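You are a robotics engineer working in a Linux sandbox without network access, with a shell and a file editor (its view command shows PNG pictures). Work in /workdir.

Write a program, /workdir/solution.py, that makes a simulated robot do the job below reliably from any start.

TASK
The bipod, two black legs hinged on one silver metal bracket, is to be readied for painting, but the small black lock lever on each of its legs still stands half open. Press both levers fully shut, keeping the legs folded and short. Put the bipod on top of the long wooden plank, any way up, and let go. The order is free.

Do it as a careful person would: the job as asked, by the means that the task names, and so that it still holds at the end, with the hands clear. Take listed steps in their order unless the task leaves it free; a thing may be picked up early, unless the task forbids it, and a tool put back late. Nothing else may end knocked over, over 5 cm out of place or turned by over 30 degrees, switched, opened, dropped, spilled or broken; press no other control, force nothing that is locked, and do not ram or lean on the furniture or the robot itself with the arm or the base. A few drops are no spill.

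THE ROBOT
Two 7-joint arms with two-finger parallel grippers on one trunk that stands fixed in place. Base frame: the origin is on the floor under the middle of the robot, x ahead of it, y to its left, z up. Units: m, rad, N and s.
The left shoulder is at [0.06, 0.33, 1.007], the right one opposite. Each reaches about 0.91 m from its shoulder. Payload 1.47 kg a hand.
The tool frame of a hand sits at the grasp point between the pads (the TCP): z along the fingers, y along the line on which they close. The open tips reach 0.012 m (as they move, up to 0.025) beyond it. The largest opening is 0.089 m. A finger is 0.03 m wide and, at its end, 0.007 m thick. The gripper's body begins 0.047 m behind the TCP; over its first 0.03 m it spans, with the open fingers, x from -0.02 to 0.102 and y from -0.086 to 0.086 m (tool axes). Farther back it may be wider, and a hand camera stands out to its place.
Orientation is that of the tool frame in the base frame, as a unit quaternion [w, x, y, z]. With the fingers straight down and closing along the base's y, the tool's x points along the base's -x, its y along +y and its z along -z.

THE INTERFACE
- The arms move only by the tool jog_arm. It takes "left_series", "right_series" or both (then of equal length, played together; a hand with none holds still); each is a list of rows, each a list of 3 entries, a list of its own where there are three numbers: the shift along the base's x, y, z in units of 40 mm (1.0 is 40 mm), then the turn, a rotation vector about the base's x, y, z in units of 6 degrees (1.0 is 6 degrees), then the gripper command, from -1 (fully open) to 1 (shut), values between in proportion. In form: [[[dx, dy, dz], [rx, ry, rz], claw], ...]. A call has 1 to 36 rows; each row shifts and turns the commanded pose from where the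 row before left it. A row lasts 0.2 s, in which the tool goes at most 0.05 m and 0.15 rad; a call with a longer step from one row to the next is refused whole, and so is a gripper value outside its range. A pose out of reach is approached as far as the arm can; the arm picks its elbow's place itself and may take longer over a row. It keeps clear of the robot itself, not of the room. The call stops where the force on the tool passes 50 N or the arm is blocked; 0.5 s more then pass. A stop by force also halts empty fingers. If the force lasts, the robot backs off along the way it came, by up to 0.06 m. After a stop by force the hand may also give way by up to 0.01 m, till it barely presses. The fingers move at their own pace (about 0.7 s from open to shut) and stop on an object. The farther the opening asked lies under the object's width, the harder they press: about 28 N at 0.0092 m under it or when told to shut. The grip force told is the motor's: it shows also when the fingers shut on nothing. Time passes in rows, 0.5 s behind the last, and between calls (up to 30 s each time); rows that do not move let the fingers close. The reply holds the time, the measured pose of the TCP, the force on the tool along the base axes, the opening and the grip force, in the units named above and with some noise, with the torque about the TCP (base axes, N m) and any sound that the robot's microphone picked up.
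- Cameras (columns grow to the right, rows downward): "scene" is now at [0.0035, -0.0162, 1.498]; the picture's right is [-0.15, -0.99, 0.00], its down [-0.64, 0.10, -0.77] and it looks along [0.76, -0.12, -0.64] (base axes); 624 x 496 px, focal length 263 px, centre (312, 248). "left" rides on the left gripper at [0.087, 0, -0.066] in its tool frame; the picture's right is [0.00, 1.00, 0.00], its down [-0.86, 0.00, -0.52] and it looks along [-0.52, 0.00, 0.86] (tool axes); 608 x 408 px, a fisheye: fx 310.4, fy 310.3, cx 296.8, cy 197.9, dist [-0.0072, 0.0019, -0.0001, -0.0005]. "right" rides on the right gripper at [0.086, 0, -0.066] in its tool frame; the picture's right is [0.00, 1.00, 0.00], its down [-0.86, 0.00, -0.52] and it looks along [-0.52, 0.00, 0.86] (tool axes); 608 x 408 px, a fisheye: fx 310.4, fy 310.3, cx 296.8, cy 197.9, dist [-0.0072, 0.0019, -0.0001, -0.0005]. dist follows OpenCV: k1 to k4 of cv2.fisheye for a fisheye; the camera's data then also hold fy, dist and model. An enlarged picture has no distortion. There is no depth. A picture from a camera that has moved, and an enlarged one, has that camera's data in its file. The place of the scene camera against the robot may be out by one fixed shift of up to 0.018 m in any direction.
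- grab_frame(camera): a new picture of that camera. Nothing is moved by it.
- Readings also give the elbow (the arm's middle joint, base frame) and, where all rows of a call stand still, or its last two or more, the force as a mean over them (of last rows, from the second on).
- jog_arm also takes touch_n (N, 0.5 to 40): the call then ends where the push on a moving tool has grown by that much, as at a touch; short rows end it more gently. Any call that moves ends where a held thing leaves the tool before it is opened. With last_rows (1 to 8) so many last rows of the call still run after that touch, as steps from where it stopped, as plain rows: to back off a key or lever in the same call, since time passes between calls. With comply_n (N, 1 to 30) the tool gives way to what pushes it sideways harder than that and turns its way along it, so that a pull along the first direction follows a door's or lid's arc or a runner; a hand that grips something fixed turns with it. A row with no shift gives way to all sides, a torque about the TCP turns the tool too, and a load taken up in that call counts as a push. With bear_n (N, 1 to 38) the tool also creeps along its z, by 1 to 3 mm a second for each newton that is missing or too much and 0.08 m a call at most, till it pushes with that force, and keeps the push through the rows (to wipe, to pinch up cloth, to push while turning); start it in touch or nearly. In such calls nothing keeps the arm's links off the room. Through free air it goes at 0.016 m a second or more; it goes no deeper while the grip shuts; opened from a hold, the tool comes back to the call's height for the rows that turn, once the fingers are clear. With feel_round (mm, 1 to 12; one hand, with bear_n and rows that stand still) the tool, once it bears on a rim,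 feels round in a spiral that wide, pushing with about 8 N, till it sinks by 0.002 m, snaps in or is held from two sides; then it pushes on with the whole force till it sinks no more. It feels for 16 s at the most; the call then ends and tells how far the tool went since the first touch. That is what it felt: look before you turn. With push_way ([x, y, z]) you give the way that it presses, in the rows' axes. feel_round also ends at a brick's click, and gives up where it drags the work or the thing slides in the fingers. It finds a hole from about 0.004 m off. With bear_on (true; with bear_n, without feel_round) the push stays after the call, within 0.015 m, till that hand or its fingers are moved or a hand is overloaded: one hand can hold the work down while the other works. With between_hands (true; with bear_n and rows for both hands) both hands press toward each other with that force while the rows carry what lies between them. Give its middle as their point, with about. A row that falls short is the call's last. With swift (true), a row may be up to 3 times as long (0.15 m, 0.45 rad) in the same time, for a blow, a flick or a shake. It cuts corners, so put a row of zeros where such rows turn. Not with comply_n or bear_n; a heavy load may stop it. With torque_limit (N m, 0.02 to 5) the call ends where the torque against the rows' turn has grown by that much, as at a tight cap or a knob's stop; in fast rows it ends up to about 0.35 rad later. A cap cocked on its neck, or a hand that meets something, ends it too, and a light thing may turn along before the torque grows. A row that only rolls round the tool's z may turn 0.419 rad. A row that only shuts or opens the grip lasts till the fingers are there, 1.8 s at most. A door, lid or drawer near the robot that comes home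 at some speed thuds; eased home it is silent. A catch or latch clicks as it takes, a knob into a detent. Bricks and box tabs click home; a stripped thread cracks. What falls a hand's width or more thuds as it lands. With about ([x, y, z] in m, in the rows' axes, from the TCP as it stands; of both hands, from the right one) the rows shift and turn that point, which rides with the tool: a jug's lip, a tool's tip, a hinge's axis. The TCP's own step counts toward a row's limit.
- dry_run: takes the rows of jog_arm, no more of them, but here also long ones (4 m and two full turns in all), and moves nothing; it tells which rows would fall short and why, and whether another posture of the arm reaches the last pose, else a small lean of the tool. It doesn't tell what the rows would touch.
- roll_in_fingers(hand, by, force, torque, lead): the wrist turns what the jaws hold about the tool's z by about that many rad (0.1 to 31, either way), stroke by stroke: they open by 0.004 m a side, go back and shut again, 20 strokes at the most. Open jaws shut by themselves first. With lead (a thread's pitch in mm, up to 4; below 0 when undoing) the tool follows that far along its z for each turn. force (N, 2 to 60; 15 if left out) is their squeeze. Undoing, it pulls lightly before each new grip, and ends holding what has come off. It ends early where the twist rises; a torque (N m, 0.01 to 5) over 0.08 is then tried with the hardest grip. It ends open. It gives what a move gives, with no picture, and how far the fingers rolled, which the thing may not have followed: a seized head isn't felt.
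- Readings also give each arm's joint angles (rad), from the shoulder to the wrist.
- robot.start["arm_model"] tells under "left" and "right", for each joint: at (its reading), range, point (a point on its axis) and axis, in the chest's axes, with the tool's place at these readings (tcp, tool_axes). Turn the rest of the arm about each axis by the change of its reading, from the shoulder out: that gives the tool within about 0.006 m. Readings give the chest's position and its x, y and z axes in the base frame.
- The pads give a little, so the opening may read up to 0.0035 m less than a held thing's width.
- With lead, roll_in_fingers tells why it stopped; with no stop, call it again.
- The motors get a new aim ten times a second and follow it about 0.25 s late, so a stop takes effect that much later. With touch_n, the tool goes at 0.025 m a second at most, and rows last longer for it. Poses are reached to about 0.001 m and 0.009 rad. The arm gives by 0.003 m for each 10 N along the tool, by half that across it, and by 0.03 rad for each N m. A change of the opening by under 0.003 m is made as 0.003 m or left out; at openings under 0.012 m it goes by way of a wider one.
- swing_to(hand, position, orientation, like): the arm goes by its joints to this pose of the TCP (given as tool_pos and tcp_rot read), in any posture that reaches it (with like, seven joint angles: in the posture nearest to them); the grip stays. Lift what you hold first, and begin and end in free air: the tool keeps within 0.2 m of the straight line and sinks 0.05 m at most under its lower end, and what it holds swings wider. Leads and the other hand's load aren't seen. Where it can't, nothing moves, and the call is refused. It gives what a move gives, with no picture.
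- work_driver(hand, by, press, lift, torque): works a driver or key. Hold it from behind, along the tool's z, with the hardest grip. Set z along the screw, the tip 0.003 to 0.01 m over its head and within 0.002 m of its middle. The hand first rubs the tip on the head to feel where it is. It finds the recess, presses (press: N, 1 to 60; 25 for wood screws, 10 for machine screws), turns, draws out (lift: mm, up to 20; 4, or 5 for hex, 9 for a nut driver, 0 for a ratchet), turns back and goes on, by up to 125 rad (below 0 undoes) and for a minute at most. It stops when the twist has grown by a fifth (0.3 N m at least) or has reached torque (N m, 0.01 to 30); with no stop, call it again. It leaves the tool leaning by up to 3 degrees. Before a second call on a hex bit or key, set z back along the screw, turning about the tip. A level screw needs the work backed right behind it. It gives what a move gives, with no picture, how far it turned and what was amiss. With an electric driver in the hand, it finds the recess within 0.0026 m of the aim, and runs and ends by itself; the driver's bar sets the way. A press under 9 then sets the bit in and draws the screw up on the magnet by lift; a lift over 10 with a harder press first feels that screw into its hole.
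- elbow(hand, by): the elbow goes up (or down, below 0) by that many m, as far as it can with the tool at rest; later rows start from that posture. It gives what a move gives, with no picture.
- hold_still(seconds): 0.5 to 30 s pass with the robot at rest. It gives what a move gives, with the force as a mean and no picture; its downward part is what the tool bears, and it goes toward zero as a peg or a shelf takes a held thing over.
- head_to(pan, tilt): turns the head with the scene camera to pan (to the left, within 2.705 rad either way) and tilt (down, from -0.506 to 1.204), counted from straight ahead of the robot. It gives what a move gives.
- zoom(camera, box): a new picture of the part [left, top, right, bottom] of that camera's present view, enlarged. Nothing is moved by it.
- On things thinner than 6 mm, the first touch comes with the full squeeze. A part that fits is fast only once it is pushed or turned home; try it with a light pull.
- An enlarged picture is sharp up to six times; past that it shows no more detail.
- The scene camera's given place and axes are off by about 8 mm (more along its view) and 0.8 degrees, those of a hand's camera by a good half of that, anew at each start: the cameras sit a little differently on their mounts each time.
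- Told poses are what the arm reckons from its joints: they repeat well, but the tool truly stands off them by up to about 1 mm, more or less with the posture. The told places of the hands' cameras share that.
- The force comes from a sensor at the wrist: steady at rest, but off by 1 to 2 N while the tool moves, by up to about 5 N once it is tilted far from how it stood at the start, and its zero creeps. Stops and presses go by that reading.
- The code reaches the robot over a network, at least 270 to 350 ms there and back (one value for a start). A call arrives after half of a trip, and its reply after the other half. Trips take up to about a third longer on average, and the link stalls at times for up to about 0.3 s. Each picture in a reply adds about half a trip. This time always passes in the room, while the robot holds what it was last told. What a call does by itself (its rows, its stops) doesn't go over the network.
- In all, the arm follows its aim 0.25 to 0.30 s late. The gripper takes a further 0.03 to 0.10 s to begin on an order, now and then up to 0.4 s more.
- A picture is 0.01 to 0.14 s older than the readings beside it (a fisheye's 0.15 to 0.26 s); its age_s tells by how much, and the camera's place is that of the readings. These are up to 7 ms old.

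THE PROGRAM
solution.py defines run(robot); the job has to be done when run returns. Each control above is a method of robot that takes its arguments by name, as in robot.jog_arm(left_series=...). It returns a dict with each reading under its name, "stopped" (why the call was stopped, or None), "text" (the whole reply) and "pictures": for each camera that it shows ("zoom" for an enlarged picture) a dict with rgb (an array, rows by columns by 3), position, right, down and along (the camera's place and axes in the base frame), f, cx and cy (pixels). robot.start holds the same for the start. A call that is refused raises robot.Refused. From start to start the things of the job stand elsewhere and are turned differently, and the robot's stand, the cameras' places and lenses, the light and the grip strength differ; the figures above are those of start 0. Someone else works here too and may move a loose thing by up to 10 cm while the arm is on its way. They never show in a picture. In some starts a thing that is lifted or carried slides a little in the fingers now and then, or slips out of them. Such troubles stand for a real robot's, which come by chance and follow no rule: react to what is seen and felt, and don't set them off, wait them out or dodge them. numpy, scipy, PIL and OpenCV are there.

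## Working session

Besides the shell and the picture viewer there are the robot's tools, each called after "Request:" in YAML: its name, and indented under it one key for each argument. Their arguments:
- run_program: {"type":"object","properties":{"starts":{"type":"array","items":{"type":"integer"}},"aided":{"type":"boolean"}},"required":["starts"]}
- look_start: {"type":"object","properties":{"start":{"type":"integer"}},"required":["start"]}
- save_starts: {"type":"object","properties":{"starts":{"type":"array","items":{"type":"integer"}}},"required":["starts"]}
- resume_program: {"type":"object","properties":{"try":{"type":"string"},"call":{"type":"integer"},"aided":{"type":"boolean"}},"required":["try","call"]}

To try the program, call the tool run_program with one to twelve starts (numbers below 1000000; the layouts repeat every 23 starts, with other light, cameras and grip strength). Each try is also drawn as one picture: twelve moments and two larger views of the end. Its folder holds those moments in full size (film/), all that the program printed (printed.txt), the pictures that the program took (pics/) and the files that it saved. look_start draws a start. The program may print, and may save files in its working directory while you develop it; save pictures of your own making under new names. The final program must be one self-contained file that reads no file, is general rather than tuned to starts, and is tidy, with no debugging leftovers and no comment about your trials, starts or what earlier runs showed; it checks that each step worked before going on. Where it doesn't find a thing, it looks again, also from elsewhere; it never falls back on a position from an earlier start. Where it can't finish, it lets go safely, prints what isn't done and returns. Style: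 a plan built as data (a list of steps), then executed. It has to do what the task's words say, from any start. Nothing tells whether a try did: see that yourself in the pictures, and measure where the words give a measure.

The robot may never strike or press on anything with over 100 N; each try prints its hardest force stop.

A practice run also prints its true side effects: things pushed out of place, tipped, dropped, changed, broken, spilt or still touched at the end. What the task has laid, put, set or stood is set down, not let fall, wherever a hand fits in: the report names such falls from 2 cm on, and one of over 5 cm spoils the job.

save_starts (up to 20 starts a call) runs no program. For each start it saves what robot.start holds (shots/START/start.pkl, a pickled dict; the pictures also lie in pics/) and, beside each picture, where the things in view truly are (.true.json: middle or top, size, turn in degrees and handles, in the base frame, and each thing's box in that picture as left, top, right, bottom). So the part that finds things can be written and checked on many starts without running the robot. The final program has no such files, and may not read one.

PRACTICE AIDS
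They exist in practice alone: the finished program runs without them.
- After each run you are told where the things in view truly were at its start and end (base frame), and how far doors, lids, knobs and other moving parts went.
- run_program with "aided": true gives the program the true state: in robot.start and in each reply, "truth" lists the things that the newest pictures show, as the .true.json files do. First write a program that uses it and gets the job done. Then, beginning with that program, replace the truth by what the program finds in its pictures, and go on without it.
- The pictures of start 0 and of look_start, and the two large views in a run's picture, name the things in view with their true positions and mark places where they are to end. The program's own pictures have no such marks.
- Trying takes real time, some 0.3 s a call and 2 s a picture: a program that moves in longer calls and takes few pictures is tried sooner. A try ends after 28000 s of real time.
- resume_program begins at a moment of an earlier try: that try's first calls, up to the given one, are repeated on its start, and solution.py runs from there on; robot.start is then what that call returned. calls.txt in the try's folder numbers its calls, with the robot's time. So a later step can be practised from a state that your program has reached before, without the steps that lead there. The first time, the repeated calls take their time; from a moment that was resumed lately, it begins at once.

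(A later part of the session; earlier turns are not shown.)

```bash
cd /workdir && cat dev/a_vision.py
```

```text
"""Shut both lock levers of the bipod, then lay the bipod on the long plank."""
from collections import Counter, namedtuple
from functools import partial
from itertools import product

import cv2
import numpy as np
from scipy import ndimage
from scipy.spatial.transform import Rotation

BENCH = 0.80                              # height of the bench top
PLANK_SIZE = np.array([0.38, 0.089, 0.038])
PLANK_TOP = BENCH + PLANK_SIZE[2]
CAMERA = np.array([0.0865, 0.0, -0.066])  # hand camera, in the tool frame
CAMERA_TILT = 0.543                       # between its view and the fingers
WIDE_OPEN = 0.0888
FINGER_TIP = 0.025                        # beyond the TCP, with the fingers nearly shut
FINGER_HALF_WIDTH = 0.015
FINGER_THICKNESS = {0.025: 0.007, 0.013: 0.0135, 0: 0.014, -0.013: 0.02, -0.026: 0.024}   # by the tool's z
WRIST = 0.247                             # behind the TCP
CRUISE = 0.925                            # TCP height that clears what lies on the bench


class Setback(Exception):
    """A step did not go as meant."""


# ---------------------------------------------------------------- geometry

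def frame(place=(0, 0, 0), turn=(0, 0, 0)):
    pose = np.eye(4)
    pose[:3, :3] = cv2.Rodrigues(np.array(turn, float))[0]
    pose[:3, 3] = place
    return pose


def apply(pose, points):
    return np.asarray(points, float) @ pose[:3, :3].T + pose[:3, 3]


def raised(pose, height):
    return frame((0, 0, height)) @ pose


def wrap(angle):
    return (angle + np.pi) % (2 * np.pi) - np.pi


def level_way(yaw):
    return np.array([np.cos(yaw), np.sin(yaw), 0.0])


def heading(pose):
    return np.arctan2(pose[1, 0], pose[0, 0])


def roll_of(pose):
    return np.arctan2(pose[2, 1], pose[2, 2])


def upright(pose):
    return pose[2, 2] > 0.985


def apart(one, other):
    return np.linalg.norm((one - other)[:3, 3])


def askew(one, other):
    return Rotation.from_matrix(one[:3, :3].T @ other[:3, :3]).magnitude()


def tool_pose(place, yaw, lean=0.0):
    """Fingers down, camera toward yaw; lean swings the fingertips toward yaw too."""
    return frame(place, (0, 0, yaw)) @ frame(turn=(0, -lean, 0)) @ np.diag([1.0, -1, -1, 1])


def tool_angles(pose):
    return np.array([np.arctan2(pose[0, 1], -pose[1, 1]), np.arctan2(pose[2, 0], -pose[2, 2])])


def between(start, goal, count):
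    """Tool poses from start to goal; the camera never swings past the robot's side of the hand."""
    shares = np.arange(1, count + 1)[:, None] / count
    first, last = (np.r_[pose[:3, 3], tool_angles(pose)] for pose in (start, goal))
    return [tool_pose(row[:3], *row[3:]) for row in first + shares * (last - first)]


def fingertip_pose(edge, yaw, lean):
    """The tool pose that puts the lowest edge of the fingertips at this place."""
    return tool_pose(edge, yaw, lean) @ frame((FINGER_HALF_WIDTH, 0, -FINGER_TIP))


def backed_off(pose):
    """The tool drawn back along its fingers, clear of the work."""
    return pose @ frame((0, 0, max(CRUISE - pose[2, 3], 0.07) / pose[2, 2]))


# ---------------------------------------------------------------- shapes (given in mm)

# Convex parts: crisp ones have exact outlines, rough ones only the thing's colour,
# and blank ones tell nothing but hide what lies behind them.
Shape = namedtuple("Shape", "crisp rough blank")


def box(xs, ys, zs):
    return np.array(list(product(xs, ys, zs))) / 1000


def prism(xs, section):
    return np.array([(x, y, z) for x in xs for y, z in section]) / 1000


def ball(centre, radius):
    ways = np.array([way for way in product((-1, 0, 1), repeat=3) if any(way)], float)
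    return (centre + radius * ways / np.linalg.norm(ways, axis=1, keepdims=True)) / 1000


def mirrored(parts):
    return parts + [part * (1, -1, 1) for part in parts]


# The bipod's frame lies in its middle: x runs from the feet to the bracket, and z is up
# while it rests on the bracket's base.
TUBES = [
    prism((5, -94), [(-7.4, -5.5), (-4.5, 8.1), (3.7, 6.5), (5.9, 1.4), (2.7, -5.7), (-2.3, -8.4)]),
    prism((-94.5, -121.6), [(-10, -5.9), (-6.1, 11.4), (4.7, 9.9), (8.7, 3.4), (6.3, -6.5), (-2.8, -10.3)]),
    prism((-122, -140), [(-6.2, -4.3), (-3.7, 7), (2.9, 5.6), (4.8, 1.6), (2.1, -4.8)]),
]
BRACKET = prism((42, 92), [(-16, -15), (16, -15), (26.5, 25), (-26, 25)])
BALANCE = (0.03, 0, 0)                    # about where its weight acts

# pivot, axis: what the leg unfolds about; lever: its parts, half open, about the hinge; press: the
# fingertip's place on the shut lever; view: the sideways step from which the lever's state shows
# best; mismatch: the least (mm2) that an open lever differs there from a shut one.
Leg = namedtuple("Leg", "parts foot pivot axis hinge lever press view mismatch")
LEGS = {
    "left": Leg(
        parts=[apply(frame((0.0771, 0.012, 0.0002), (0, -0.021, -0.005)), part) for part in TUBES],
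        foot=(-76.6, 12.3, -2),
        pivot=np.array([0.077, 0.012, 0]), axis=np.array([0, 0.967, -0.254]),
        hinge=(-0.0315, 0.0243, 0.0074),
        lever=[prism((-12.8, 12.8), [(-7, 11.4), (3.4, 2.9), (4.8, -0.2), (3.8, -2.3), (-0.6, -4.7), (-4.2, -0.6)])],
        press=(-0.0315, 0.0158, 0.0105),
        view=-0.085, mismatch=11),
    "right": Leg(
        parts=[*(apply(frame((0.0723, -0.0123, 0.0001), (0, 0.01, 0.017)), part * (1, -1, 1)) for part in TUBES),
               prism((-22, -45), [(-6.6, 8.5), (-6.6, 19.9), (-10.2, 18.4), (-10.3, 11)]),
               prism((-23.2, -47.7), [(-24.4, 1.1), (-22.8, 4.3), (-20.1, -5.5), (-22.8, -7.1)])],
        foot=(-80.8, -14.3, 0),
        pivot=np.array([0.0725, -0.012, 0]), axis=np.array([0, 0.967, 0.254]),
        hinge=(-0.0356, -0.0116, 0.0151),
        lever=[prism((-12.8, 12.8), [(1.2, 3.5), (-1.9, 5.7), (-7.1, 6), (-8, 2.7), (-1.9, -0.9), (0, 0)]),
               prism((-12.8, 12.8), [(-6.5, 6), (-8.8, 5.4), (-12.7, 3.9), (-13, 1.9), (-8, 2.6)])],
        press=(-0.0356, -0.0248, 0.0115),
        view=0.055, mismatch=50),
}
BULK = np.vstack([BRACKET, *(part for leg in LEGS.values() for part in [*leg.parts, ball(leg.foot, 13)])])
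ON_AXIS = {"collars": (-0.033, 0, 0), "legs": (0.013, 0, 0), "bracket": (0.067, 0, 0)}
FOLDED = (0, 0)                           # the angles of the two legs
SPREADS = [(0.13, -0.05), (-0.05, 0.13), (0.25, -0.05), (-0.05, 0.25)]


def lever_parts(name, shut):
    hinge = frame(LEGS[name].hinge, (np.pi / 4 * shut, 0, 0))
    return [apply(hinge, part) for part in LEGS[name].lever]


def bipod_shape(levers, spread=FOLDED):
    """levers: for each leg, whether its lever is shut, or None where that is in doubt."""
    shape = Shape([], [], [BRACKET])
    for (name, leg), angle in zip(LEGS.items(), spread):
        swung = partial(apply, frame(leg.pivot, angle * leg.axis) @ frame(-leg.pivot))
        shape.crisp.extend(map(swung, leg.parts))
        shape.rough.append(swung(ball(leg.foot, 12)))
        shape.blank.append(swung(ball(leg.foot, 18)))
        if levers[name] is None:
            shape.blank.extend(map(swung, lever_parts(name, False) + lever_parts(name, True)))
        else:
            shape.crisp.extend(map(swung, lever_parts(name, levers[name])))
    return shape


def leg_shape(name):
    """One leg, whatever the state of the levers."""
    others = [part for other in LEGS if other != name for part in LEGS[other].parts]
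    return Shape(LEGS[name].parts, [], others + bipod_shape(dict.fromkeys(LEGS)).blank)


def lowest_point(bipod):
    return apply(bipod, BULK)[:, 2].min()


def ground_of(bipod):
    return PLANK_TOP if lowest_point(bipod) > PLANK_TOP - 0.012 else BENCH


def standing(place, yaw, ground):
    """The bipod upright on this ground."""
    return frame((*place[:2], ground - lowest_point(np.eye(4))), (0, 0, yaw))


# The plank's frame lies in the middle of its top.
PLANK = Shape([np.array(list(product((-0.5, 0.5), (-0.5, 0.5), (-1, 0)))) * PLANK_SIZE], [], [])

OPEN_FINGERS = Shape(
    mirrored([box((-14.1, 14.1), (46.5, 52.5), (-25, 11.3)),
              box((-13.7, 13.7), (44.2, 46.5), (-25, 9.8)),
              box((-8.8, 8.8), (46.5, 57.6), (-25, -0.6))]),
    [], mirrored([box((-20, 20), (42, 90), (-60, -24))]))


def gripper_parts(opening):
    """A generous hull of what the hand camera sees of its own hand."""
    inner = opening * 500 - 1
    tip = np.interp(opening, (0.045, 0.07, WIDE_OPEN), (26, 21, 14))
    finger = box((-16, 16), (inner, inner + 16), (-45, tip))
    link = np.vstack([box((-19, 19), (inner, inner + 20), (-50, tip - 36)),
                      box((-19, 19), (inner + 20, inner + 60), (-60, tip - 54))])
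    return mirrored([finger, link]) + [box((-25, 25), (-90, 90), (-70, -45))]


# ---------------------------------------------------------------- seeing

def sample(image, pixels):
    pixels = pixels.astype(np.float32)
    return cv2.remap(image, pixels[..., 0], pixels[..., 1], cv2.INTER_LINEAR, borderValue=(np.nan,) * 3)


def paint(size, clouds):
    mask = np.zeros(size, np.uint8)
    for cloud in clouds:
        corners = np.round(np.clip(cloud, -2e4, 2e4) * 16).astype(np.int32)
        cv2.fillConvexPoly(mask, cv2.convexHull(corners), 1, shift=4)
    return mask


def grown(mask, pixels):
    return cv2.dilate(mask, cv2.getStructuringElement(cv2.MORPH_ELLIPSE, (2 * pixels + 1,) * 2))


def fisheye_pixels(lens, x, y):
    """Where a fisheye picture shows the rays (x, y, 1)."""
    radius = np.hypot(x, y) + 1e-12
    angle = np.arctan(radius)
    scale = angle * np.polyval([*lens["dist"][::-1], 1], angle ** 2) / radius
    return np.stack([lens["cx"] + lens["f"] * x * scale, lens["cy"] + lens["fy"] * y * scale], -1)


class View:
    """A picture as a pinhole camera's, with maps of how black and how wooden each pixel is."""

    def __init__(self, picture, correction=np.eye(4), hidden=()):
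        self.picture = picture
        self.position = apply(correction, picture["position"])
        self.axes = np.array([picture[axis] for axis in ("right", "down", "along")]) @ correction[:3, :3].T
        rgb = cv2.GaussianBlur(picture["rgb"].astype(np.float32), (0, 0), 0.7)
        self.focal, self.centre = picture["f"], np.array([picture["cx"], picture["cy"]])
        self.fisheye = picture.get("model") == "fisheye"
        if self.fisheye:
            self.focal, self.centre = 380.0, np.array([540.0, 320.0])
            y, x = (np.mgrid[:640, :1080] - self.centre[::-1, None, None]) / self.focal
            rgb = sample(rgb, fisheye_pixels(picture, x, y))
        self.size = rgb.shape[:2]
        rgb[paint(self.size, [self.project(part) for part in hidden]) > 0] = np.nan
        seen = rgb[::4, ::4][np.isfinite(rgb[::4, ::4, 0])]
        bright = seen[seen[:, 2] >= np.percentile(seen[:, 2], 80)]
        self.rgb = rgb / np.median(bright, axis=0)
        red, green, blue = np.moveaxis(self.rgb, -1, 0)
        self.black = np.clip((0.68 - red) / 0.53, 0, 1)
        self.wood = np.clip(((green - blue) / (green + blue + 0.2) - 0.02) / 0.13, 0, 1)

    def project(self, points):
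        local = (points - self.position) @ self.axes.T
        return self.centre + self.focal * local[..., :2] / np.maximum(local[..., 2:], 1e-3)

    def silhouette(self, parts, pose):
        return paint(self.size, [self.project(apply(pose, part)) for part in parts])

    def pixels_per_metre(self, point):
        return self.focal / max((point - self.position) @ self.axes[2], 0.05)

    def from_above(self, image, centre, cells, cell):
        """The image laid on the level plane through centre; columns run along x, rows along y."""
        rows, columns = np.mgrid[-cells:cells + 1, -cells:cells + 1] * cell
        return sample(image, self.project(centre + np.stack([columns, rows, 0 * rows], -1)))

    def box_around(self, points):
        """A square of the camera's own picture that holds these points, as far as it can."""
        pixels = self.project(points)
        if self.fisheye:
            pixels = fisheye_pixels(self.picture, *((pixels - self.centre) / self.focal).T)
        limit = np.array(self.picture["rgb"].shape[1::-1])
        half = np.clip(0.6 * np.ptp(pixels, axis=0).max(), 60, 180)
        middle = np.clip((pixels.min(axis=0) + pixels.max(axis=0)) / 2, half, limit - half)
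        return [int(edge) for edge in (*(middle - half), *(middle + half))]


def search(view, cue, shape, rest, extent, cell, count):
    """The likeliest poses of a shape that is shifted (within extent) and turned from rest."""
    centre = rest[:3, 3]
    attitude = frame(-centre) @ rest
    half = int(np.abs(np.vstack(shape.crisp + shape.rough)).max() / cell * 1.1) + 12
    cells = int(extent / cell)
    evidence = np.nan_to_num(2 * view.from_above(getattr(view, cue), centre, cells + half, cell) - 1)
    slant = (centre - view.position)[:2] / (view.position[2] - centre[2])
    yaws = np.radians(np.arange(0, 360, 6))

    def stamp(parts, yaw):
        turned = [apply(frame(turn=(0, 0, yaw)) @ attitude, part) for part in parts]
        return paint((2 * half + 1,) * 2, [(p[:, :2] + p[:, 2:] * slant) / cell + half for p in turned])

    scores = []
    for yaw in yaws:
        inside = stamp(shape.crisp + shape.rough, yaw)
        whole = inside | stamp(shape.blank, yaw)
        around = grown(whole, 5) - whole
        pattern = (inside / inside.sum() - around / around.sum()).astype(np.float32)
        scores.append(cv2.matchTemplate(evidence, pattern, cv2.TM_CCORR))
    rows, columns = np.mgrid[-cells:cells + 1, -cells:cells + 1] * cell
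    scores = np.array(scores) - 0.02 * np.hypot(rows, columns) / extent
    poses = []
    for _ in range(count):
        turn, row, column = np.unravel_index(scores.argmax(), scores.shape)
        shift = np.array([columns[row, column], rows[row, column], 0])
        poses.append(frame(centre + shift, (0, 0, yaws[turn])) @ attitude)
        alike = np.abs(wrap(yaws - yaws[turn])) < 1.6
        scores[alike[:, None, None] & (np.hypot(columns - shift[0], rows - shift[1]) < 0.06)] = -9
    return poses


def outline(view, shape, pose, spacing=5):
    """Points on the shape's visible outline, with their outward directions in the picture."""
    points, outward = [np.zeros((0, 3))], [np.zeros((0, 2))]
    for part in shape.crisp:
        pixels = view.project(apply(pose, part))
        ring = cv2.convexHull(pixels.astype(np.float32), returnPoints=False).ravel()
        run = pixels[np.roll(ring, -1)] - pixels[ring]
        length = np.linalg.norm(run, axis=1)
        counts = np.minimum(np.round(length / spacing), 200).astype(int)
        edge = np.repeat(np.arange(len(ring)), counts)
        share = (np.arange(len(edge)) - (counts.cumsum() - counts)[edge] + 0.5) / counts[edge]
        points.append(part[ring][edge] + (part[np.roll(ring, -1)] - part[ring])[edge] * share[:, None])
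        outward.append(run[edge, ::-1] * (1, -1) / length[edge, None])
    points, outward = np.vstack(points), np.vstack(outward)
    if not len(points):
        return points, outward
    covered = view.silhouette(shape.crisp + shape.blank, pose) + 0 * view.black
    beyond = view.project(apply(pose, points))[:, None] + outward[:, None] * np.array([[2.5], [5]])
    visible = sample(covered, beyond).sum(axis=1) < 0.3
    return points[visible], outward[visible]


def edge_gaps(image, pixels, outward, radius):
    """How far outward of each pixel the image falls off; NaN where it does not."""
    steps = np.arange(-radius - 1, radius + 2)
    profile = sample(image, pixels[:, None] + outward[:, None] * steps[:, None])
    fall, steps = np.nan_to_num(profile[:, :-2] - profile[:, 2:]), steps[1:-1]
    best = np.clip(np.argmax(fall * np.exp(-0.5 * (steps / radius) ** 2), axis=1), 1, len(steps) - 2)
    before, peak, after = (fall[np.arange(len(fall)), best + k] for k in (-1, 0, 1))
    gaps = steps[best] + np.clip(0.5 * (before - after) / np.minimum(before - 2 * peak + after, -1e-6), -1, 1)
    return np.where(peak > 0.06, gaps, np.nan)


def edge_pulls(view, cue, shape, pose, nudged, reach):
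    """For each outline point, in units of reach: the way to its edge, then how far each nudged pose moves it."""
    points, outward = outline(view, shape, pose)
    if not len(points):
        return np.zeros((1 + len(nudged), 0))
    radius = max(3, int(reach * view.pixels_per_metre(apply(pose, points.mean(axis=0)))))
    pixels = view.project(apply(pose, points))
    moves = [((view.project(apply(other, points)) - pixels) * outward).sum(axis=1) for other in nudged]
    return np.array([edge_gaps(getattr(view, cue), pixels, outward, radius), *moves]) / radius


def support(view, cue, shape, pose, slack):
    """The share of outline points that have an edge within slack (m)."""
    points, outward = outline(view, shape, pose)
    if len(points) < 6:
        return 0.0
    limit = max(1.2, slack * view.pixels_per_metre(apply(pose, points.mean(axis=0))))
    gaps = edge_gaps(getattr(view, cue), view.project(apply(pose, points)), outward, int(limit) + 3)
    return float(np.mean(np.abs(gaps) < limit))


Fit = namedtuple("Fit", "pose support")


def fit(views, cue, shape, guess, freedom, ranges):
    """Moves a pose till the shape's outline lies on the edges of a cue ("black" or "wood") in all views.

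    freedom: how far it may shift along and turn about its heading, the level line across it and the
    vertical; ranges: how far edges are looked for in each round (m).
    """
    level = frame(guess[:3, 3], (0, 0, heading(guess)))

    def changed(change):
        return level @ frame(change[:3], change[3:]) @ np.linalg.inv(level) @ guess

    change, pose = np.zeros(6), guess
    stiffness = 1 / np.square(freedom)
    for reach in ranges:
        nudged = [changed(change + 1e-5 * axis) for axis in np.eye(6)]
        rows = np.hstack([edge_pulls(view, cue, shape, pose, nudged, reach) for view in views])
        if rows.shape[1] < 20:
            return Fit(pose, 0.0)
        gaps, *slopes = rows[:, np.isfinite(rows[0])]
        slopes, step = np.array(slopes) / 1e-5, np.zeros(6)
        for spread in (1, 0.5, 0.3, 0.25):
            weights = 100 / rows.shape[1] / (spread ** 2 + (gaps - step @ slopes) ** 2)
            step = np.linalg.solve((slopes * weights) @ slopes.T + np.diag(stiffness),
                                   (slopes * weights) @ gaps - stiffness * change)
        change += step
        pose = changed(change)
    return Fit(pose, np.mean([support(view, cue, shape, pose, ranges[-1] / 2) for view in views]))


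def ranked(fits):
    return sorted(fits, key=lambda result: -result.support)


def fit_fingers(view, tool):
    """The shift, in the tool frame, by which the camera misplaces its own open fingers."""
    shape = Shape(*([part - CAMERA for part in parts] for parts in OPEN_FINGERS))
    guesses = [tool @ frame(CAMERA + (0, y, z)) for y, z in product((0, -0.007, 0.007), (0, -0.008, 0.008))]
    best = ranked(fit([view], "black", shape, guess, [0.008] * 3 + [0.006] * 3,
                      (0.007, 0.005, 0.003, 0.002, 0.001, 0.001)) for guess in guesses)[0]
    return Fit(np.linalg.inv(tool) @ best.pose @ frame(-CAMERA), best.support)


def fit_plank(view, guess, height_freedom=0.0002):
    return fit([view], "wood", PLANK, guess, (0.03, 0.03, height_freedom, 0.002, 0.002, 0.2),
               (0.025, 0.015, 0.008, 0.006, 0.006))


def spot_plank(view, near, extent):
    rest = frame((*near[:2], PLANK_TOP))
    return ranked(fit_plank(view, guess) for guess in search(view, "wood", PLANK, rest, extent, 0.005, 4))


def contrast(view, shape, pose):
    """How much blacker the picture is inside the shape than round it."""
    scale = view.pixels_per_metre(pose[:3, 3]) / 1000
    crisp, rough, blank = (view.silhouette(parts, pose) for parts in shape)
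    whole = crisp | rough | blank
    inside = (crisp > blank) | (rough > 0)
    around = grown(whole, round(8 * scale)) > grown(whole, round(1.5 * scale))
    black = view.black > 0.62
    return black[inside].sum() / max(inside.sum(), 1) - black[around].sum() / max(around.sum(), 1)


Sighting = namedtuple("Sighting", "pose support spread")
SLIDING, TUMBLING = (0.02, 0.02, 1e-4, 5e-4, 5e-4, 0.2), (0.02, 0.02, 0.02, 0.3, 0.2, 0.2)


def fit_bipod(views, levers, spread, guess, freedom):
    shape = bipod_shape(levers, spread)
    pose, edges = fit(views, "black", shape, guess, freedom, (0.009, 0.006, 0.004, 0.003, 0.004))
    return Sighting(pose, edges * np.mean([contrast(view, shape, pose) for view in views]), spread)


def spot_bipod(view, levers, spread, rests):
    """Rough sightings of the bipod, shifted and turned from any of these poses."""
    return ranked(fit_bipod([view], levers, spread, guess, SLIDING) for rest in rests
                  for guess in search(view, "black", bipod_shape(levers, spread), rest, 0.14, 0.0025, 3))


def black_rods(views, near):
    """Frames at both ends of the largest lumps that are black in all views, with x along the lump."""
    grid = np.moveaxis(np.mgrid[-0.15:0.15:0.003, -0.15:0.15:0.003, 0.004:0.1:0.003], 0, -1) + (*near[:2], BENCH)
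    black = np.array([[sample(view.black, view.project(layer)) for layer in grid] for view in views])
    lumps = ndimage.label(~(black < 0.7).any(axis=0) & ((black >= 0.7).sum(axis=0) > 1))[0]
    sizes = np.bincount(lumps.ravel())
    for points in [grid[lumps == lump] for lump in np.argsort(-sizes)[1:4] if sizes[lump] > 800]:
        middle = points.mean(axis=0)
        axis = np.linalg.svd(points - middle, full_matrices=False)[2][0]
        for way in (axis, -axis):
            end = middle + way * np.percentile((points - middle) @ way, 1)
            yield frame(end, (0, 0, np.arctan2(way[1], way[0]))) @ frame(turn=(0, -np.arcsin(way[2]), 0))


def study_bipod(views, levers, near):
    """Sightings of the bipod lying in any way, from several views; a folded one is believed sooner."""
    guesses = [rod @ frame((0.083, 0, depth), (roll, 0, 0)) for rod in black_rods(views, near)
               for depth in (-0.003, -0.013) for roll in np.radians(np.arange(0, 360, 30))]
    folded = ranked(fit_bipod(views, levers, FOLDED, guess, TUMBLING) for guess in guesses)
    unfolded = [fit_bipod(views, levers, spread, start.pose @ frame(turn=(roll, 0, 0)), TUMBLING)
                for start in folded[:6] for spread in SPREADS for roll in (-0.4, 0.4)]
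    return ranked(folded + [sighting._replace(support=sighting.support - 0.08) for sighting in unfolded])


def fit_leg(view, bipod, name):
    """The bipod's pose as this one leg tells it: the legs have some play on their hinges."""
    return fit([view], "black", leg_shape(name), bipod, (0.001, 0.002, 0.0002, 0.005, 0.005, 0.01),
               (0.002, 0.0015, 0.001, 0.001))


def lever_mismatch(view, pose, name):
    """The area (mm2) where a shut lever would hide the ground but it shows, or the other way round."""
    scale = view.pixels_per_metre(apply(pose, LEGS[name].hinge)) / 1000
    shape, margin = bipod_shape(dict.fromkeys(LEGS, True)), round(1.2 * scale)
    collar = view.silhouette(LEGS[name].parts[1:2], pose)
    lock = collar | view.silhouette(lever_parts(name, True), pose)
    whole = view.silhouette(shape.crisp + shape.blank, pose)
    covered = grown(collar, round(4 * scale)) > grown(1 - lock, margin)
    bared = view.silhouette(lever_parts(name, False), pose) > grown(whole, margin)
    return np.sum(covered & ~(view.black > 0.25) | bared & ~(view.black < 0.55)) / scale ** 2


class Room:
    """How much free bench lies round each place near the bipod."""

    CELL, CELLS = 0.004, 110

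    def __init__(self, view, bipod, plank):
        self.centre = np.array([*bipod[:2, 3], BENCH])
        top = np.nan_to_num(view.from_above(view.rgb, self.centre, self.CELLS, self.CELL))
        contrast = cv2.morphologyEx(top, cv2.MORPH_GRADIENT, np.ones((3, 3))).max(axis=2)
        own = view.silhouette([BULK], bipod).astype(np.float32)
        own = grown(np.uint8(view.from_above(own, self.centre, self.CELLS, self.CELL) > 0), 6)
        free = np.uint8((contrast < 0.08) & (top.min(axis=2) > 0.6)) | own
        free = cv2.morphologyEx(free, cv2.MORPH_CLOSE, np.ones((3, 3))) > 0
        free &= paint(free.shape, [self.cell_of(apply(plank, PLANK.crisp[0]))]) == 0
        patches = cv2.connectedComponents(free.astype(np.uint8), connectivity=4)[1]
        bench = free & (patches == patches[self.CELLS, self.CELLS])
        self.clearance = cv2.distanceTransform(bench.astype(np.uint8), cv2.DIST_L2, 5) * self.CELL

    def cell_of(self, points):
        return (points - self.centre)[:, :2] / self.CELL + self.CELLS

    def round(self, bipod, half_length=0.075):
        """The least free distance from the bipod's long axis."""
        axis = apply(bipod, np.linspace(-half_length, half_length, 11)[:, None] * (1, 0, 0))
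        return np.nan_to_num(sample(self.clearance, self.cell_of(axis)[None])).min()
```

```bash
cd /workdir && sed -n 1,380p dev/b_motion.py
```

```text
# ---------------------------------------------------------------- the robot

def snap(robot, camera, box=None):
    if box is None:
        return robot.grab_frame(camera=camera)["pictures"][camera]
    return robot.zoom(camera=camera, box=box)["pictures"]["zoom"]


class Arm:
    """One arm with its gripper and hand camera."""

    def __init__(self, robot, side):
        self.robot, self.side, self.reading = robot, side, robot.start
        outward = 1 if side == "left" else -1
        self.shoulder = np.array([0.06, 0.33 * outward, 1.007])
        self.rest = tool_pose((0.33, 0.55 * outward, 1.08), 0.3 * outward)
        self.claw = -1.0
        self.parked = False
        self.loaded = False
        self.clicked = False
        self.camera_error = None

    def read(self, name):
        return self.reading[f"{self.side}_{name}"]

    @property
    def pose(self):
        pose = frame(self.read("tool_pos"))
        pose[:3, :3] = Rotation.from_quat(np.roll(self.read("tcp_rot"), -1)).as_matrix()
        return pose

    def bearing(self, place):
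        return np.arctan2(*(place[:2] - self.shoulder[:2])[::-1])

    def reaches(self, *poses, spare=0.0):
        """Whether the arm takes these tool poses with ease, elbow up."""
        for pose in poses:
            way = pose[:3, 2]
            wrist = pose[:3, 3] - WRIST * way - self.shoulder
            stretch = np.hypot(wrist @ way, np.linalg.norm(wrist - wrist @ way * way) - 0.076)
            yaw, lean = tool_angles(pose)
            twist = abs(yaw - self.bearing(pose[:3, 3]))
            if stretch > 0.632 - spare or twist > 2.1 - 1.3 * lean - 5 * spare or np.linalg.norm(wrist) < 0.3:
                return False
        return True

    def jog(self, rows, **options):
        """Plays (shift, turn) rows; tells whether they were stopped."""
        self.parked = False
        series = [[(shift / 0.04).tolist(), (np.degrees(turn) / 6).tolist(), self.claw] for shift, turn in rows]
        for first in range(0, len(series), 36):
            self.reading = self.robot.jog_arm(**{f"{self.side}_series": series[first:first + 36]}, **options)
            self.clicked |= "click" in self.reading["text"]
            if self.reading["stopped"]:
                return True
        return False

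    def rows_through(self, goals, stride):
        poses = [self.pose]
        for goal in goals:
            swing = np.linalg.norm(tool_angles(goal) - tool_angles(poses[-1]))
            poses += between(poses[-1], goal, int(max(apart(goal, poses[-1]) / stride, swing / 0.1)) + 1)
        return [((after - before)[:3, 3], Rotation.from_matrix(after[:3, :3] @ before[:3, :3].T).as_rotvec())
                for before, after in zip(poses, poses[1:])]

    def move(self, *goals, stride=0.03):
        """Goes through free air and checks that it has arrived."""
        for course in (goals, goals[-1:]):
            if self.jog(self.rows_through(course, stride) + [(np.zeros(3), np.zeros(3))]):
                raise Setback(f"the {self.side} arm was {self.reading['stopped']}")
            if apart(self.pose, goals[-1]) < 0.004 and np.abs(self.pose - goals[-1]).max() < 0.03:
                return
        raise Setback(f"the {self.side} arm fell short")

    def feel(self, *goals, stride=0.0015):
        """Goes slowly and stops at a touch; tells whether there was one."""
        return self.jog(self.rows_through(goals, stride), touch_n=4)

    def travel(self, goal):
        """Goes over whatever lies on the bench, and arrives with the fingers wide open."""
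        if self.pose[2, 3] < CRUISE - 0.01:
            self.move(backed_off(self.pose))
        self.aim_fingers(WIDE_OPEN)
        self.move(goal)

    def aim_fingers(self, opening):
        """Sets the opening that the fingers take up during the next move."""
        self.claw = float(1 - 2 * opening / WIDE_OPEN)

    def grip(self, opening):
        self.aim_fingers(opening)
        self.jog([(np.zeros(3), np.zeros(3))])

    def check_load(self):
        if self.read("grip_width") < 0.01:
            raise Setback("the bipod is not in the fingers")

    def set_down(self):
        """Lowers the load till it rests on something, lets go and draws back."""
        if self.read("grip_width") >= 0.01:
            lowest = fingertip_pose((0, 0, BENCH - 0.002), *tool_angles(self.pose))
            self.feel(raised(self.pose, lowest[2, 3] - self.pose[2, 3]))
            self.grip(min(self.read("grip_width") + 0.02, WIDE_OPEN))
        self.loaded = False
        self.move(backed_off(self.pose))

    def park(self):
        if self.parked:
            return
        if self.pose[2, 3] < 1.03:
            place = self.pose[:3, 3] - 0.1 * level_way(self.bearing(self.pose[:3, 3]))
            self.travel(tool_pose((*place[:2], 1.05), *tool_angles(self.pose)))
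        self.reading = self.robot.swing_to(
            hand=self.side, position=self.rest[:3, 3].tolist(), like=[0, -0.3, 0, 1.9, 0, 1.5, 0],
            orientation=np.roll(Rotation.from_matrix(self.rest[:3, :3]).as_quat(), 1).tolist())
        if apart(self.pose, self.rest) > 0.02:
            raise Setback(f"the {self.side} arm did not get out of the way")
        self.parked = True

    def gauge_camera(self):
        """Measures, on the open fingers, how the camera sits on its mount."""
        self.grip(WIDE_OPEN)
        fingers = fit_fingers(View(snap(self.robot, self.side, [110, 48, 490, 408])), self.pose)
        if fingers.support > 0.85:
            self.camera_error = fingers.pose

    def view(self, box=None):
        tool = self.pose
        return View(snap(self.robot, self.side, box), tool @ np.linalg.inv(tool @ self.camera_error),
                    [apply(tool, part) for part in gripper_parts(self.read("grip_width"))])

    def hull(self):
        """Convex parts that enclose the hand with its load, and the arm."""
        joints = np.array([apply(self.pose, (0, 0, -WRIST)), self.read("elbow"), self.shoulder]) * 1000
        return [apply(self.pose, box((-45, 115), (-85, 85), (-250, -45))),
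                apply(self.pose, box((-25, 25), (-50, 50), (-50, 25))),
                *(np.vstack([ball(one, 80), ball(other, 80)]) for one, other in zip(joints, joints[1:]))]


# ---------------------------------------------------------------- planning

# point: on the bipod, the fingers go in just over it and up to depth beyond; turns: of the hand
# against the bipod's heading.
Hold = namedtuple("Hold", "point depth turns opening cost")
ALONG, ACROSS = (0, np.pi), (-np.pi / 2, np.pi / 2)
HOLDS = [
    Hold(ON_AXIS["legs"], 0.032, ALONG, 0.056, 0.0),
    Hold((0.067, 0.02, -0.002), 0, ACROSS[:1], 0.07, 1.5),    # a wing of the bracket, edge to edge
    Hold((0.067, -0.02, -0.002), 0, ACROSS[1:], 0.07, 1.5),
    Hold(ON_AXIS["bracket"], 0.032, ALONG, 0.076, 2.0),
    Hold(ON_AXIS["collars"], 0.032, ALONG, 0.076, 3.0),
]
LEANS = np.radians([0, 15, 25, 35, 45])
CLEARANCES = (0.004, PLANK_SIZE[2] + 0.002)  # of the fingertips, over the bipod's ground
LIFT = 0.01                               # between the carried bipod and what it passes over


class Grasp(namedtuple("Grasp", "arm hold turn lean clearance")):
    """A way for one arm to take the bipod."""

    @property
    def cost(self):
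        return self.hold.cost + (self.lean / 0.5) ** 2 + 30 * self.clearance

    def aim(self, bipod):
        return apply(bipod, self.hold.point) + (0, 0, 0.015)

    def depth(self, bipod):
        room = self.aim(bipod)[2] - ground_of(bipod) - self.clearance - FINGER_HALF_WIDTH * np.sin(self.lean)
        return min(self.hold.depth, room / np.cos(self.lean))

    def pose(self, bipod):
        return (tool_pose(self.aim(bipod), heading(bipod) + self.turn, self.lean)
                @ frame((0, 0, self.depth(bipod) - FINGER_TIP)))


class Press(namedtuple("Press", "arm turn lean")):
    """A way for one arm to shut levers with its closed fingertips."""

    def pose(self, bipod, name):
        yaw = heading(bipod) + self.turn
        return fingertip_pose(apply(bipod, LEGS[name].press) - 0.006 * level_way(yaw), yaw, self.lean)

    def viewpoint(self, bipod, name):
        return frame(LEGS[name].view * bipod[:3, 1]) @ backed_off(self.pose(bipod, name))


def over_plank(points, plank, margin):
    return (np.abs(apply(np.linalg.inv(plank), points)[..., :2]) < PLANK_SIZE[:2] / 2 + margin).all(axis=-1)


def clears_plank(tool, opening, plank):
    fingers = apply(tool, [(x, side * (opening / 2 + thickness), z) for x in (-0.015, 0, 0.015) for side in (-1, 1)
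                           for z, thickness in FINGER_THICKNESS.items()])
    return not (over_plank(fingers, plank, 0.004) & (fingers[:, 2] < PLANK_TOP + 0.001)).any()


def off_plank(place, plank):
    """The level way that leads from the plank to this place."""
    spine = (PLANK_SIZE[0] - PLANK_SIZE[1]) / 2
    x, y, _ = apply(np.linalg.inv(plank), place)
    return level_way(heading(plank) + np.arctan2(y, x - np.clip(x, -spine, spine)))


def grasps(arms, bipod, plank):
    """The grasps that are in reach, deep enough and clear of the plank, the best first."""
    def serves(grasp):
        pose = grasp.pose(bipod)
        return (grasp.depth(bipod) >= grasp.hold.depth / 2 and grasp.arm.reaches(pose, backed_off(pose))
                and clears_plank(pose, grasp.hold.opening, plank))

    options = [Grasp(arm, hold, turn, lean, clearance)
               for arm, hold, lean, clearance in product(arms, HOLDS, LEANS, CLEARANCES)
               for turn in hold.turns if turn in ALONG or upright(bipod)]
    return sorted(filter(serves, options), key=lambda grasp: grasp.cost)


Stroke = namedtuple("Stroke", "arm start way bearing")


def plan_stroke(arms, bipod, plank):
    """A stroke of the closed fingertips that takes the bipod away from the plank, or None.

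    It pushes the end that stands out over the plank's top; failing that, it bears on the legs and drags them.
    """
    away = off_plank(bipod[:3, 3], plank)
    points = apply(bipod, BULK)
    collars = points[np.abs(BULK[:, 0] - ON_AXIS["collars"][0]) < 0.015]
    end = "collars" if collars[:, 2].max() > PLANK_TOP + 0.008 else "bracket"
    bearing = end == "bracket" and points[:, 2].max() < PLANK_TOP + 0.012
    if bearing:
        edge, way = apply(bipod, ON_AXIS["legs"]), 0.035 * away
    else:
        edge, way = np.array([*apply(bipod, ON_AXIS[end])[:2], PLANK_TOP + 0.002]) - 0.045 * away, 0.075 * away
    for lean, arm, turn in product(LEANS, arms, ALONG + ACROSS):
        start = fingertip_pose(edge, heading(bipod) + turn, lean)
        if arm.reaches(start, backed_off(start), frame(way) @ start) and clears_plank(start, 0, plank):
            return Stroke(arm, start, way, bearing)
    return None


def plan_press(arms, bipod, plank, names, spare=0.0):
    """The most upright way to press all these levers, or None."""
    def serves(press, name):
        pose = press.pose(bipod, name)
        return (upright(bipod) and clears_plank(pose, 0, plank)
                and press.arm.reaches(pose, raised(pose, 0.02), press.viewpoint(bipod, name), spare=spare))

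    options = (Press(arm, turn, lean) for lean, arm, turn in product(LEANS[:3], arms, (0, np.pi)))
    return next((press for press in options if all(serves(press, name) for name in names)), None)


def put(bipod, place, yaw):
    """The bipod, turned level to this heading and resting on a ground as high as place."""
    above = np.array([0, 0, bipod[2, 3] - ground_of(bipod)])
    return frame(place + above, (0, 0, yaw - heading(bipod))) @ frame(-bipod[:3, 3]) @ bipod


def can_carry(grasp, bipod, goal):
    start, end = grasp.pose(bipod), grasp.pose(goal)
    return (grasp.arm.reaches(end, backed_off(end))
            and grasp.arm.reaches(*between(raised(start, PLANK_TOP - ground_of(bipod)), end, 5), spare=-0.005))


def plan_laying(options, bipod, plank):
    """The best grasp and goal for laying the bipod along the plank's middle line, or None."""
    def cost(pair):
        grasp, goal = pair
        return grasp.cost + 15 * np.linalg.norm(apply(goal, BALANCE)[:2] - plank[:2, 3])

    goals = [put(bipod, apply(plank, (along, 0, 0)), heading(plank) + turn)
             for along in np.linspace(-0.075, 0.075, 7) for turn in (0, np.pi)]
    pairs = sorted(product(options, goals), key=cost)
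    return next(((grasp, goal) for grasp, goal in pairs if can_carry(grasp, bipod, goal)), None)


def plan_shift(arms, bipod, plank, room, levers):
    """A grasp and the nearest free place from which the rest of the job is in easy reach, or None."""
    options = grasps(arms, bipod, plank)
    steps = np.arange(-0.3, 0.301, 0.025)
    motions = sorted(product(steps, steps, np.radians(np.arange(-120, 121, 20))),
                     key=lambda motion: np.hypot(*motion[:2]) + 0.08 * abs(motion[2]))
    for dx, dy, turn in motions:
        goal = put(bipod, np.array([bipod[0, 3] + dx, bipod[1, 3] + dy, BENCH]), heading(bipod) + turn)
        if room.round(goal) < 0.06 or not plan_press(arms, goal, plank, levers, 0.015):
            continue
        grasp = next((option for option in options if can_carry(option, bipod, goal)), None)
        if grasp and plan_laying(grasps(arms, goal, plank), goal, plank):
            return grasp, goal
    return None


def lies_on(bipod, plank):
    return ground_of(bipod) == PLANK_TOP and over_plank(apply(bipod, BULK), plank, 0.004).all()


# ---------------------------------------------------------------- the job

WORK_RANGE = 0.75
HEAD_POSES = [(0.0, 0.75), (0.5, 0.7), (-0.5, 0.7)]
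SWEEP = list(product((0.58, 0.8), (0.45, 0.22, 0, -0.22, -0.45)))


class Job:
    """What is known of the things, and the actions on them."""

    def __init__(self, robot):
        self.robot = robot
        self.arms = [Arm(robot, side) for side in ("left", "right")]
        self.head, self.head_error = None, np.eye(4)
        self.plank = self.bipod = None
        self.last_seen = {}
        self.levers = dict.fromkeys(LEGS, False)
        self.spread = FOLDED

    # ---- states

    def cameras_gauged(self):
        return all(arm.camera_error is not None for arm in self.arms)

    def plank_found(self):
        return self.plank is not None

    def bipod_found(self):
        return self.bipod is not None

    def bipod_free(self):
        return self.bipod_on_plank() or bool(grasps(self.arms, self.bipod, self.plank))

    def open_levers(self):
        return [name for name, shut in self.levers.items() if not shut]

    def pressing(self):
        return plan_press(self.arms, self.bipod, self.plank, self.open_levers())

    def levers_in_reach(self):
        return self.pressing() is not None

    def lever_shut(self, name):
        return self.levers[name]

    def laying(self):
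        return plan_laying(grasps(self.arms, self.bipod, self.plank), self.bipod, self.plank)

    def plank_in_reach(self):
        return self.bipod_on_plank() or self.laying() is not None

    def bipod_on_plank(self):
        return lies_on(self.bipod, self.plank) and self.spread == FOLDED

    def hands_clear(self):
        return all(arm.parked for arm in self.arms)

    # ---- looking

    def bring(self, arm, pose):
        for other in self.arms:
            if other is not arm:
                other.park()
        arm.travel(pose)

    def look_down_on(self, place, distance):
        """Points the nearer hand's camera at a place; returns that arm, or None if it is too far."""
        arm = min(self.arms, key=lambda arm: np.linalg.norm(place - arm.shoulder))
        sight = CAMERA + distance * np.array([-np.sin(CAMERA_TILT), 0, np.cos(CAMERA_TILT)])
        for lean in np.radians([20, 30, 40, 50, 60, 10, 0]):
            pose = tool_pose(place, arm.bearing(place), lean) @ frame(-sight)
            if arm.reaches(pose):
                self.bring(arm, pose)
                return arm
        return None

    def turn_head(self, pan, tilt):
        if self.head != (pan, tilt):
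            self.robot.head_to(pan=pan, tilt=tilt)
            self.head = (pan, tilt)

    def scene_view(self, points, hidden=()):
```

```bash
cd /workdir && sed -n '381,$p' dev/b_motion.py
```

```text
        wide = View(snap(self.robot, "scene"), self.head_error)
        return View(snap(self.robot, "scene", wide.box_around(points)), self.head_error, hidden)

    def leads(self, name, cue, shape, height):
        """Places where a thing may be: where it last was, what the head shows, then all over the bench."""
        if name in self.last_seen:
            yield self.last_seen[name]
        for pan, tilt in HEAD_POSES:
            self.withdraw()
            self.turn_head(pan, tilt)
            rest = frame(WORK_RANGE * level_way(pan) + (0, 0, height))
            view = self.scene_view(apply(rest, box((-250, 250), (-400, 400), (0,))))
            yield from (pose[:3, 3] for pose in search(view, cue, shape, rest, 0.5, 0.004, 5))
        yield from (np.array([x, y, height]) for x, y in SWEEP)

    def track_down(self, name, leads, sight, distance):
        """Follows the leads till a hand camera has the thing squarely in view."""
        tried = []
        for place in leads:
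            if any(np.linalg.norm(place - earlier) < 0.05 for earlier in tried):
                continue
            tried.append(place)
            for _ in range(3):
                arm = self.look_down_on(place, distance)
                pose = sight(arm, place) if arm else None
                if pose is None:
                    break
                offset, place = np.linalg.norm(pose[:2, 3] - place[:2]), pose[:3, 3]
                if offset < 0.07:
                    self.last_seen[name] = place
                    return pose
        raise Setback(f"the {name} is not to be seen")

    def sight_plank(self, arm, near):
        best = spot_plank(arm.view(), near, 0.2)[0]
        return best.pose if best.support > 0.7 else None

    def glance(self, arm, rests):
        """The best sighting of the bipod, shifted and turned from these poses, and the camera's whole view."""
        wide = arm.view()
        rough = spot_bipod(wide, self.levers, self.spread, rests)
        close = arm.view(wide.box_around(apply(rough[0].pose, BULK)))
        return ranked(fit_bipod([close], self.levers, self.spread, guess.pose, SLIDING) for guess in rough)[0], wide

    def sight_bipod(self, arm, near):
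        """The bipod's pose, or None. Unless it plainly stands upright, it is looked at from two more sides."""
        self.spread = FOLDED
        best, wide = self.glance(arm, [standing(near, 0, ground) for ground in (BENCH, PLANK_TOP)])
        if best.support > 0.72:
            return best.pose
        if best.support < 0.1:
            return None
        near = best.pose[:3, 3]
        away = 0.07 * off_plank(near, self.plank)
        lookers = (self.look_down_on(near + away + np.cross(away, (0, 0, side)), 0.27) for side in (1, -1))
        sightings = study_bipod([wide, *(arm.view() for arm in lookers if arm)], self.levers, near)
        if not sightings or sightings[0].support < 0.35:
            return None
        pose, _, self.spread = sightings[0]
        level = upright(pose) and self.spread == FOLDED
        return standing(pose[:3, 3], heading(pose), ground_of(pose)) if level else pose

    def confirm_bipod(self, arm):
        """Checks from close by that the bipod lies as it did; returns the camera's view."""
        best, view = self.glance(arm, [self.bipod])
        if best.support < 0.2:
            raise Setback("the bipod is not to be seen where it was")
        moved = apart(best.pose, self.bipod) > 0.015 or askew(best.pose, self.bipod) > 0.15
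        self.bipod, self.last_seen["bipod"] = best.pose, best.pose[:3, 3]
        if moved:
            raise Setback("the bipod no longer lies as it did")
        return view

    def sight_lock(self, arm, name):
        """The bipod's pose as this leg's lock tells it, and a close view of the lock."""
        wide = self.confirm_bipod(arm)
        close = arm.view(wide.box_around(apply(self.bipod, LEGS[name].parts[1])))
        return fit_leg(close, self.bipod, name).pose, close

    def plank_under(self, arm, held):
        """Where the head camera shows the plank while the arm holds the bipod over it."""
        hidden = arm.hull() + [apply(held, 1.15 * BULK)]
        view = self.scene_view(apply(self.plank, box((-250, 250), (-150, 150), (0,))), hidden)
        same, best = fit_plank(view, self.plank), spot_plank(view, self.plank[:3, 3], 0.15)[0]
        return best.pose if best.support > max(same.support + 0.1, 0.6) else same.pose

    # ---- actions

    def gauge_cameras(self):
        for arm in self.arms:
            arm.gauge_camera()
            arm.park()
        if not self.cameras_gauged():
            raise Setback("a hand camera does not show its fingers well")

    def find_plank(self):
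        self.plank = self.track_down("plank", self.leads("plank", "wood", PLANK, PLANK_TOP), self.sight_plank, 0.42)
        self.turn_head(*HEAD_POSES[0])
        hidden = [part for arm in self.arms for part in arm.hull()]
        seen = fit_plank(self.scene_view(apply(self.plank, PLANK.crisp[0]), hidden), self.plank, 0.01)
        if seen.support > 0.7:
            self.head_error = self.plank @ np.linalg.inv(seen.pose) @ self.head_error

    def find_bipod(self):
        leads = self.leads("bipod", "black", bipod_shape(self.levers), BENCH - lowest_point(np.eye(4)))
        self.bipod = self.track_down("bipod", leads, self.sight_bipod, 0.23)
        self.turn_head(*HEAD_POSES[0])

    def survey(self):
        """The free room round the bipod."""
        middle = self.bipod[:3, 3]
        arm = self.look_down_on(middle - 0.12 * level_way(np.arctan2(middle[1], middle[0])), 0.42)
        if arm is None:
            raise Setback("the bipod lies too far away")
        return Room(arm.view(), self.bipod, self.plank)

    def free_bipod(self):
        """Slides the bipod away from the plank, so that the fingers get round it."""
        stroke = plan_stroke(self.arms, self.bipod, self.plank)
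        if stroke is None or self.survey().round(frame(0.6 * stroke.way) @ self.bipod, 0) < 0.02:
            raise Setback("there is no way to get at the bipod")
        arm = stroke.arm
        self.bring(arm, backed_off(stroke.start))
        self.confirm_bipod(arm)
        arm.aim_fingers(0)
        arm.move(backed_off(raised(stroke.start, 0.025)))
        arm.feel(raised(stroke.start, 0.025), stride=0.005)
        arm.feel(stroke.start)
        push = {"bear_n": 4, "push_way": [0, 0, -1]} if stroke.bearing else {"touch_n": 8}
        arm.jog(arm.rows_through([frame(stroke.way) @ arm.pose], 0.003), **push)
        arm.move(backed_off(arm.pose))
        self.plank = self.bipod = None

    def shut_lever(self, name):
        press = self.pressing()
        arm = press.arm
        self.bring(arm, backed_off(press.pose(self.bipod, name)))
        pose = press.pose(self.sight_lock(arm, name)[0], name)
        arm.aim_fingers(0)
        arm.move(backed_off(raised(pose, 0.018)))
        if arm.feel(raised(pose, 0.018), stride=0.005):
            raise Setback("the fingers met something over the lever")
        self.levers[name], arm.clicked = None, False
        arm.feel(pose)
        arm.move(raised(pose, 0.018))
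        arm.travel(press.viewpoint(self.bipod, name))
        pose, view = self.sight_lock(arm, name)
        if lever_mismatch(view, pose, name) > LEGS[name].mismatch * (1 if arm.clicked else 0.3):
            raise Setback(f"the {name} lever still stands open")
        self.levers[name] = True

    def pick_up(self, grasp, height):
        """Takes the bipod and lifts it clear of this height; returns its pose against the hand."""
        arm = grasp.arm
        self.bring(arm, backed_off(grasp.pose(self.bipod)))
        self.confirm_bipod(arm)
        pose = grasp.pose(self.bipod)
        arm.aim_fingers(grasp.hold.opening)
        arm.move(backed_off(pose))
        arm.feel(pose, stride=0.004)
        if apart(arm.pose, pose) > 0.005:
            raise Setback("the fingers met something on their way to the bipod")
        arm.loaded = True
        arm.grip(0)
        arm.check_load()
        self.carry(arm, raised(pose, max(height - ground_of(self.bipod), 0) + LIFT))
        return np.linalg.inv(pose) @ self.bipod

    def carry(self, arm, pose):
        arm.move(pose, stride=0.02)
        arm.check_load()

    def let_go(self, arm, in_hand):
        self.last_seen["bipod"] = (arm.pose @ in_hand)[:3, 3]
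        arm.set_down()
        self.bipod = None

    def shift_bipod(self):
        """Puts the bipod where the rest of the job is in easy reach."""
        room = self.survey()
        plan = plan_shift(self.arms, self.bipod, self.plank, room, self.open_levers())
        if not plan:
            raise Setback("there is no way to bring the bipod to a better place")
        grasp, goal = plan
        in_hand = np.linalg.inv(grasp.pose(self.bipod)) @ self.bipod
        way = between(grasp.pose(self.bipod), grasp.pose(goal), 12)
        free = min(room.round(pose @ in_hand) for pose in way) > 0.03 and ground_of(self.bipod) == BENCH
        height = BENCH if free else PLANK_TOP
        in_hand = self.pick_up(grasp, height)
        self.carry(grasp.arm, raised(grasp.pose(goal), height - BENCH + LIFT))
        self.let_go(grasp.arm, in_hand)

    def lay_on_plank(self):
        grasp, goal = self.laying()
        in_hand = self.pick_up(grasp, PLANK_TOP)
        for _ in range(3):
            self.carry(grasp.arm, raised(grasp.pose(goal), LIFT))
            self.plank = self.plank_under(grasp.arm, grasp.arm.pose @ in_hand)
            self.last_seen["plank"] = self.plank[:3, 3]
            if lies_on(goal, self.plank):
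                break
            plan = plan_laying([grasp], self.bipod, self.plank)
            if plan is None:
                self.carry(grasp.arm, raised(grasp.pose(self.bipod), PLANK_SIZE[2] + LIFT))
                break
            goal = plan[1]
        self.let_go(grasp.arm, in_hand)
        self.plank = None

    def withdraw(self):
        for arm in self.arms:
            arm.park()

    def recover(self):
        """Sets down what a hand may hold, and doubts where the things are."""
        self.plank = self.bipod = None
        for arm in self.arms:
            if arm.loaded:
                self.last_seen["bipod"] = np.array([*arm.pose[:2, 3], BENCH])
                arm.set_down()


# ---------------------------------------------------------------- the plan

Step = namedtuple("Step", "goal done action setbacks")
PLAN = [
    Step("gauge the hand cameras", Job.cameras_gauged, Job.gauge_cameras, 2),
    Step("find the plank", Job.plank_found, Job.find_plank, 2),
    Step("find the bipod", Job.bipod_found, Job.find_bipod, 2),
    Step("make room for a grip", Job.bipod_free, Job.free_bipod, 4),
    Step("bring the levers within reach", Job.levers_in_reach, Job.shift_bipod, 8),
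    *(Step(f"shut the {name} lever", partial(Job.lever_shut, name=name), partial(Job.shut_lever, name=name), 5)
      for name in LEGS),
    Step("bring the bipod within reach of the plank", Job.plank_in_reach, Job.shift_bipod, 8),
    Step("lay the bipod on the plank", Job.bipod_on_plank, Job.lay_on_plank, 10),
    Step("take the hands away", Job.hands_clear, Job.withdraw, 3),
]
MOST_ROUNDS = 100


def attempt(robot, action):
    """Runs an action; tells whether it went as meant."""
    try:
        action()
    except (Setback, robot.Refused) as trouble:
        print(f"Setback: {trouble}")
        return False
    return True


def run(robot):
    """Always works on the first step whose goal does not hold, till none is left."""
    job, setbacks = Job(robot), Counter()
    for _ in range(MOST_ROUNDS):
        step = next((step for step in PLAN if not step.done(job)), None)
        if step is None:
            print("Done: both levers are shut and the bipod lies on the plank.")
            return
        if setbacks[step.goal] >= step.setbacks:
            break
        print(f"Step: {step.goal}")
        if not attempt(robot, partial(step.action, job)):
            setbacks[step.goal] += 1
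            attempt(robot, job.recover)
    attempt(robot, job.recover)
    attempt(robot, job.withdraw)
    print("Not done: " + "; ".join(later.goal for later in PLAN[PLAN.index(step):-1]))
```

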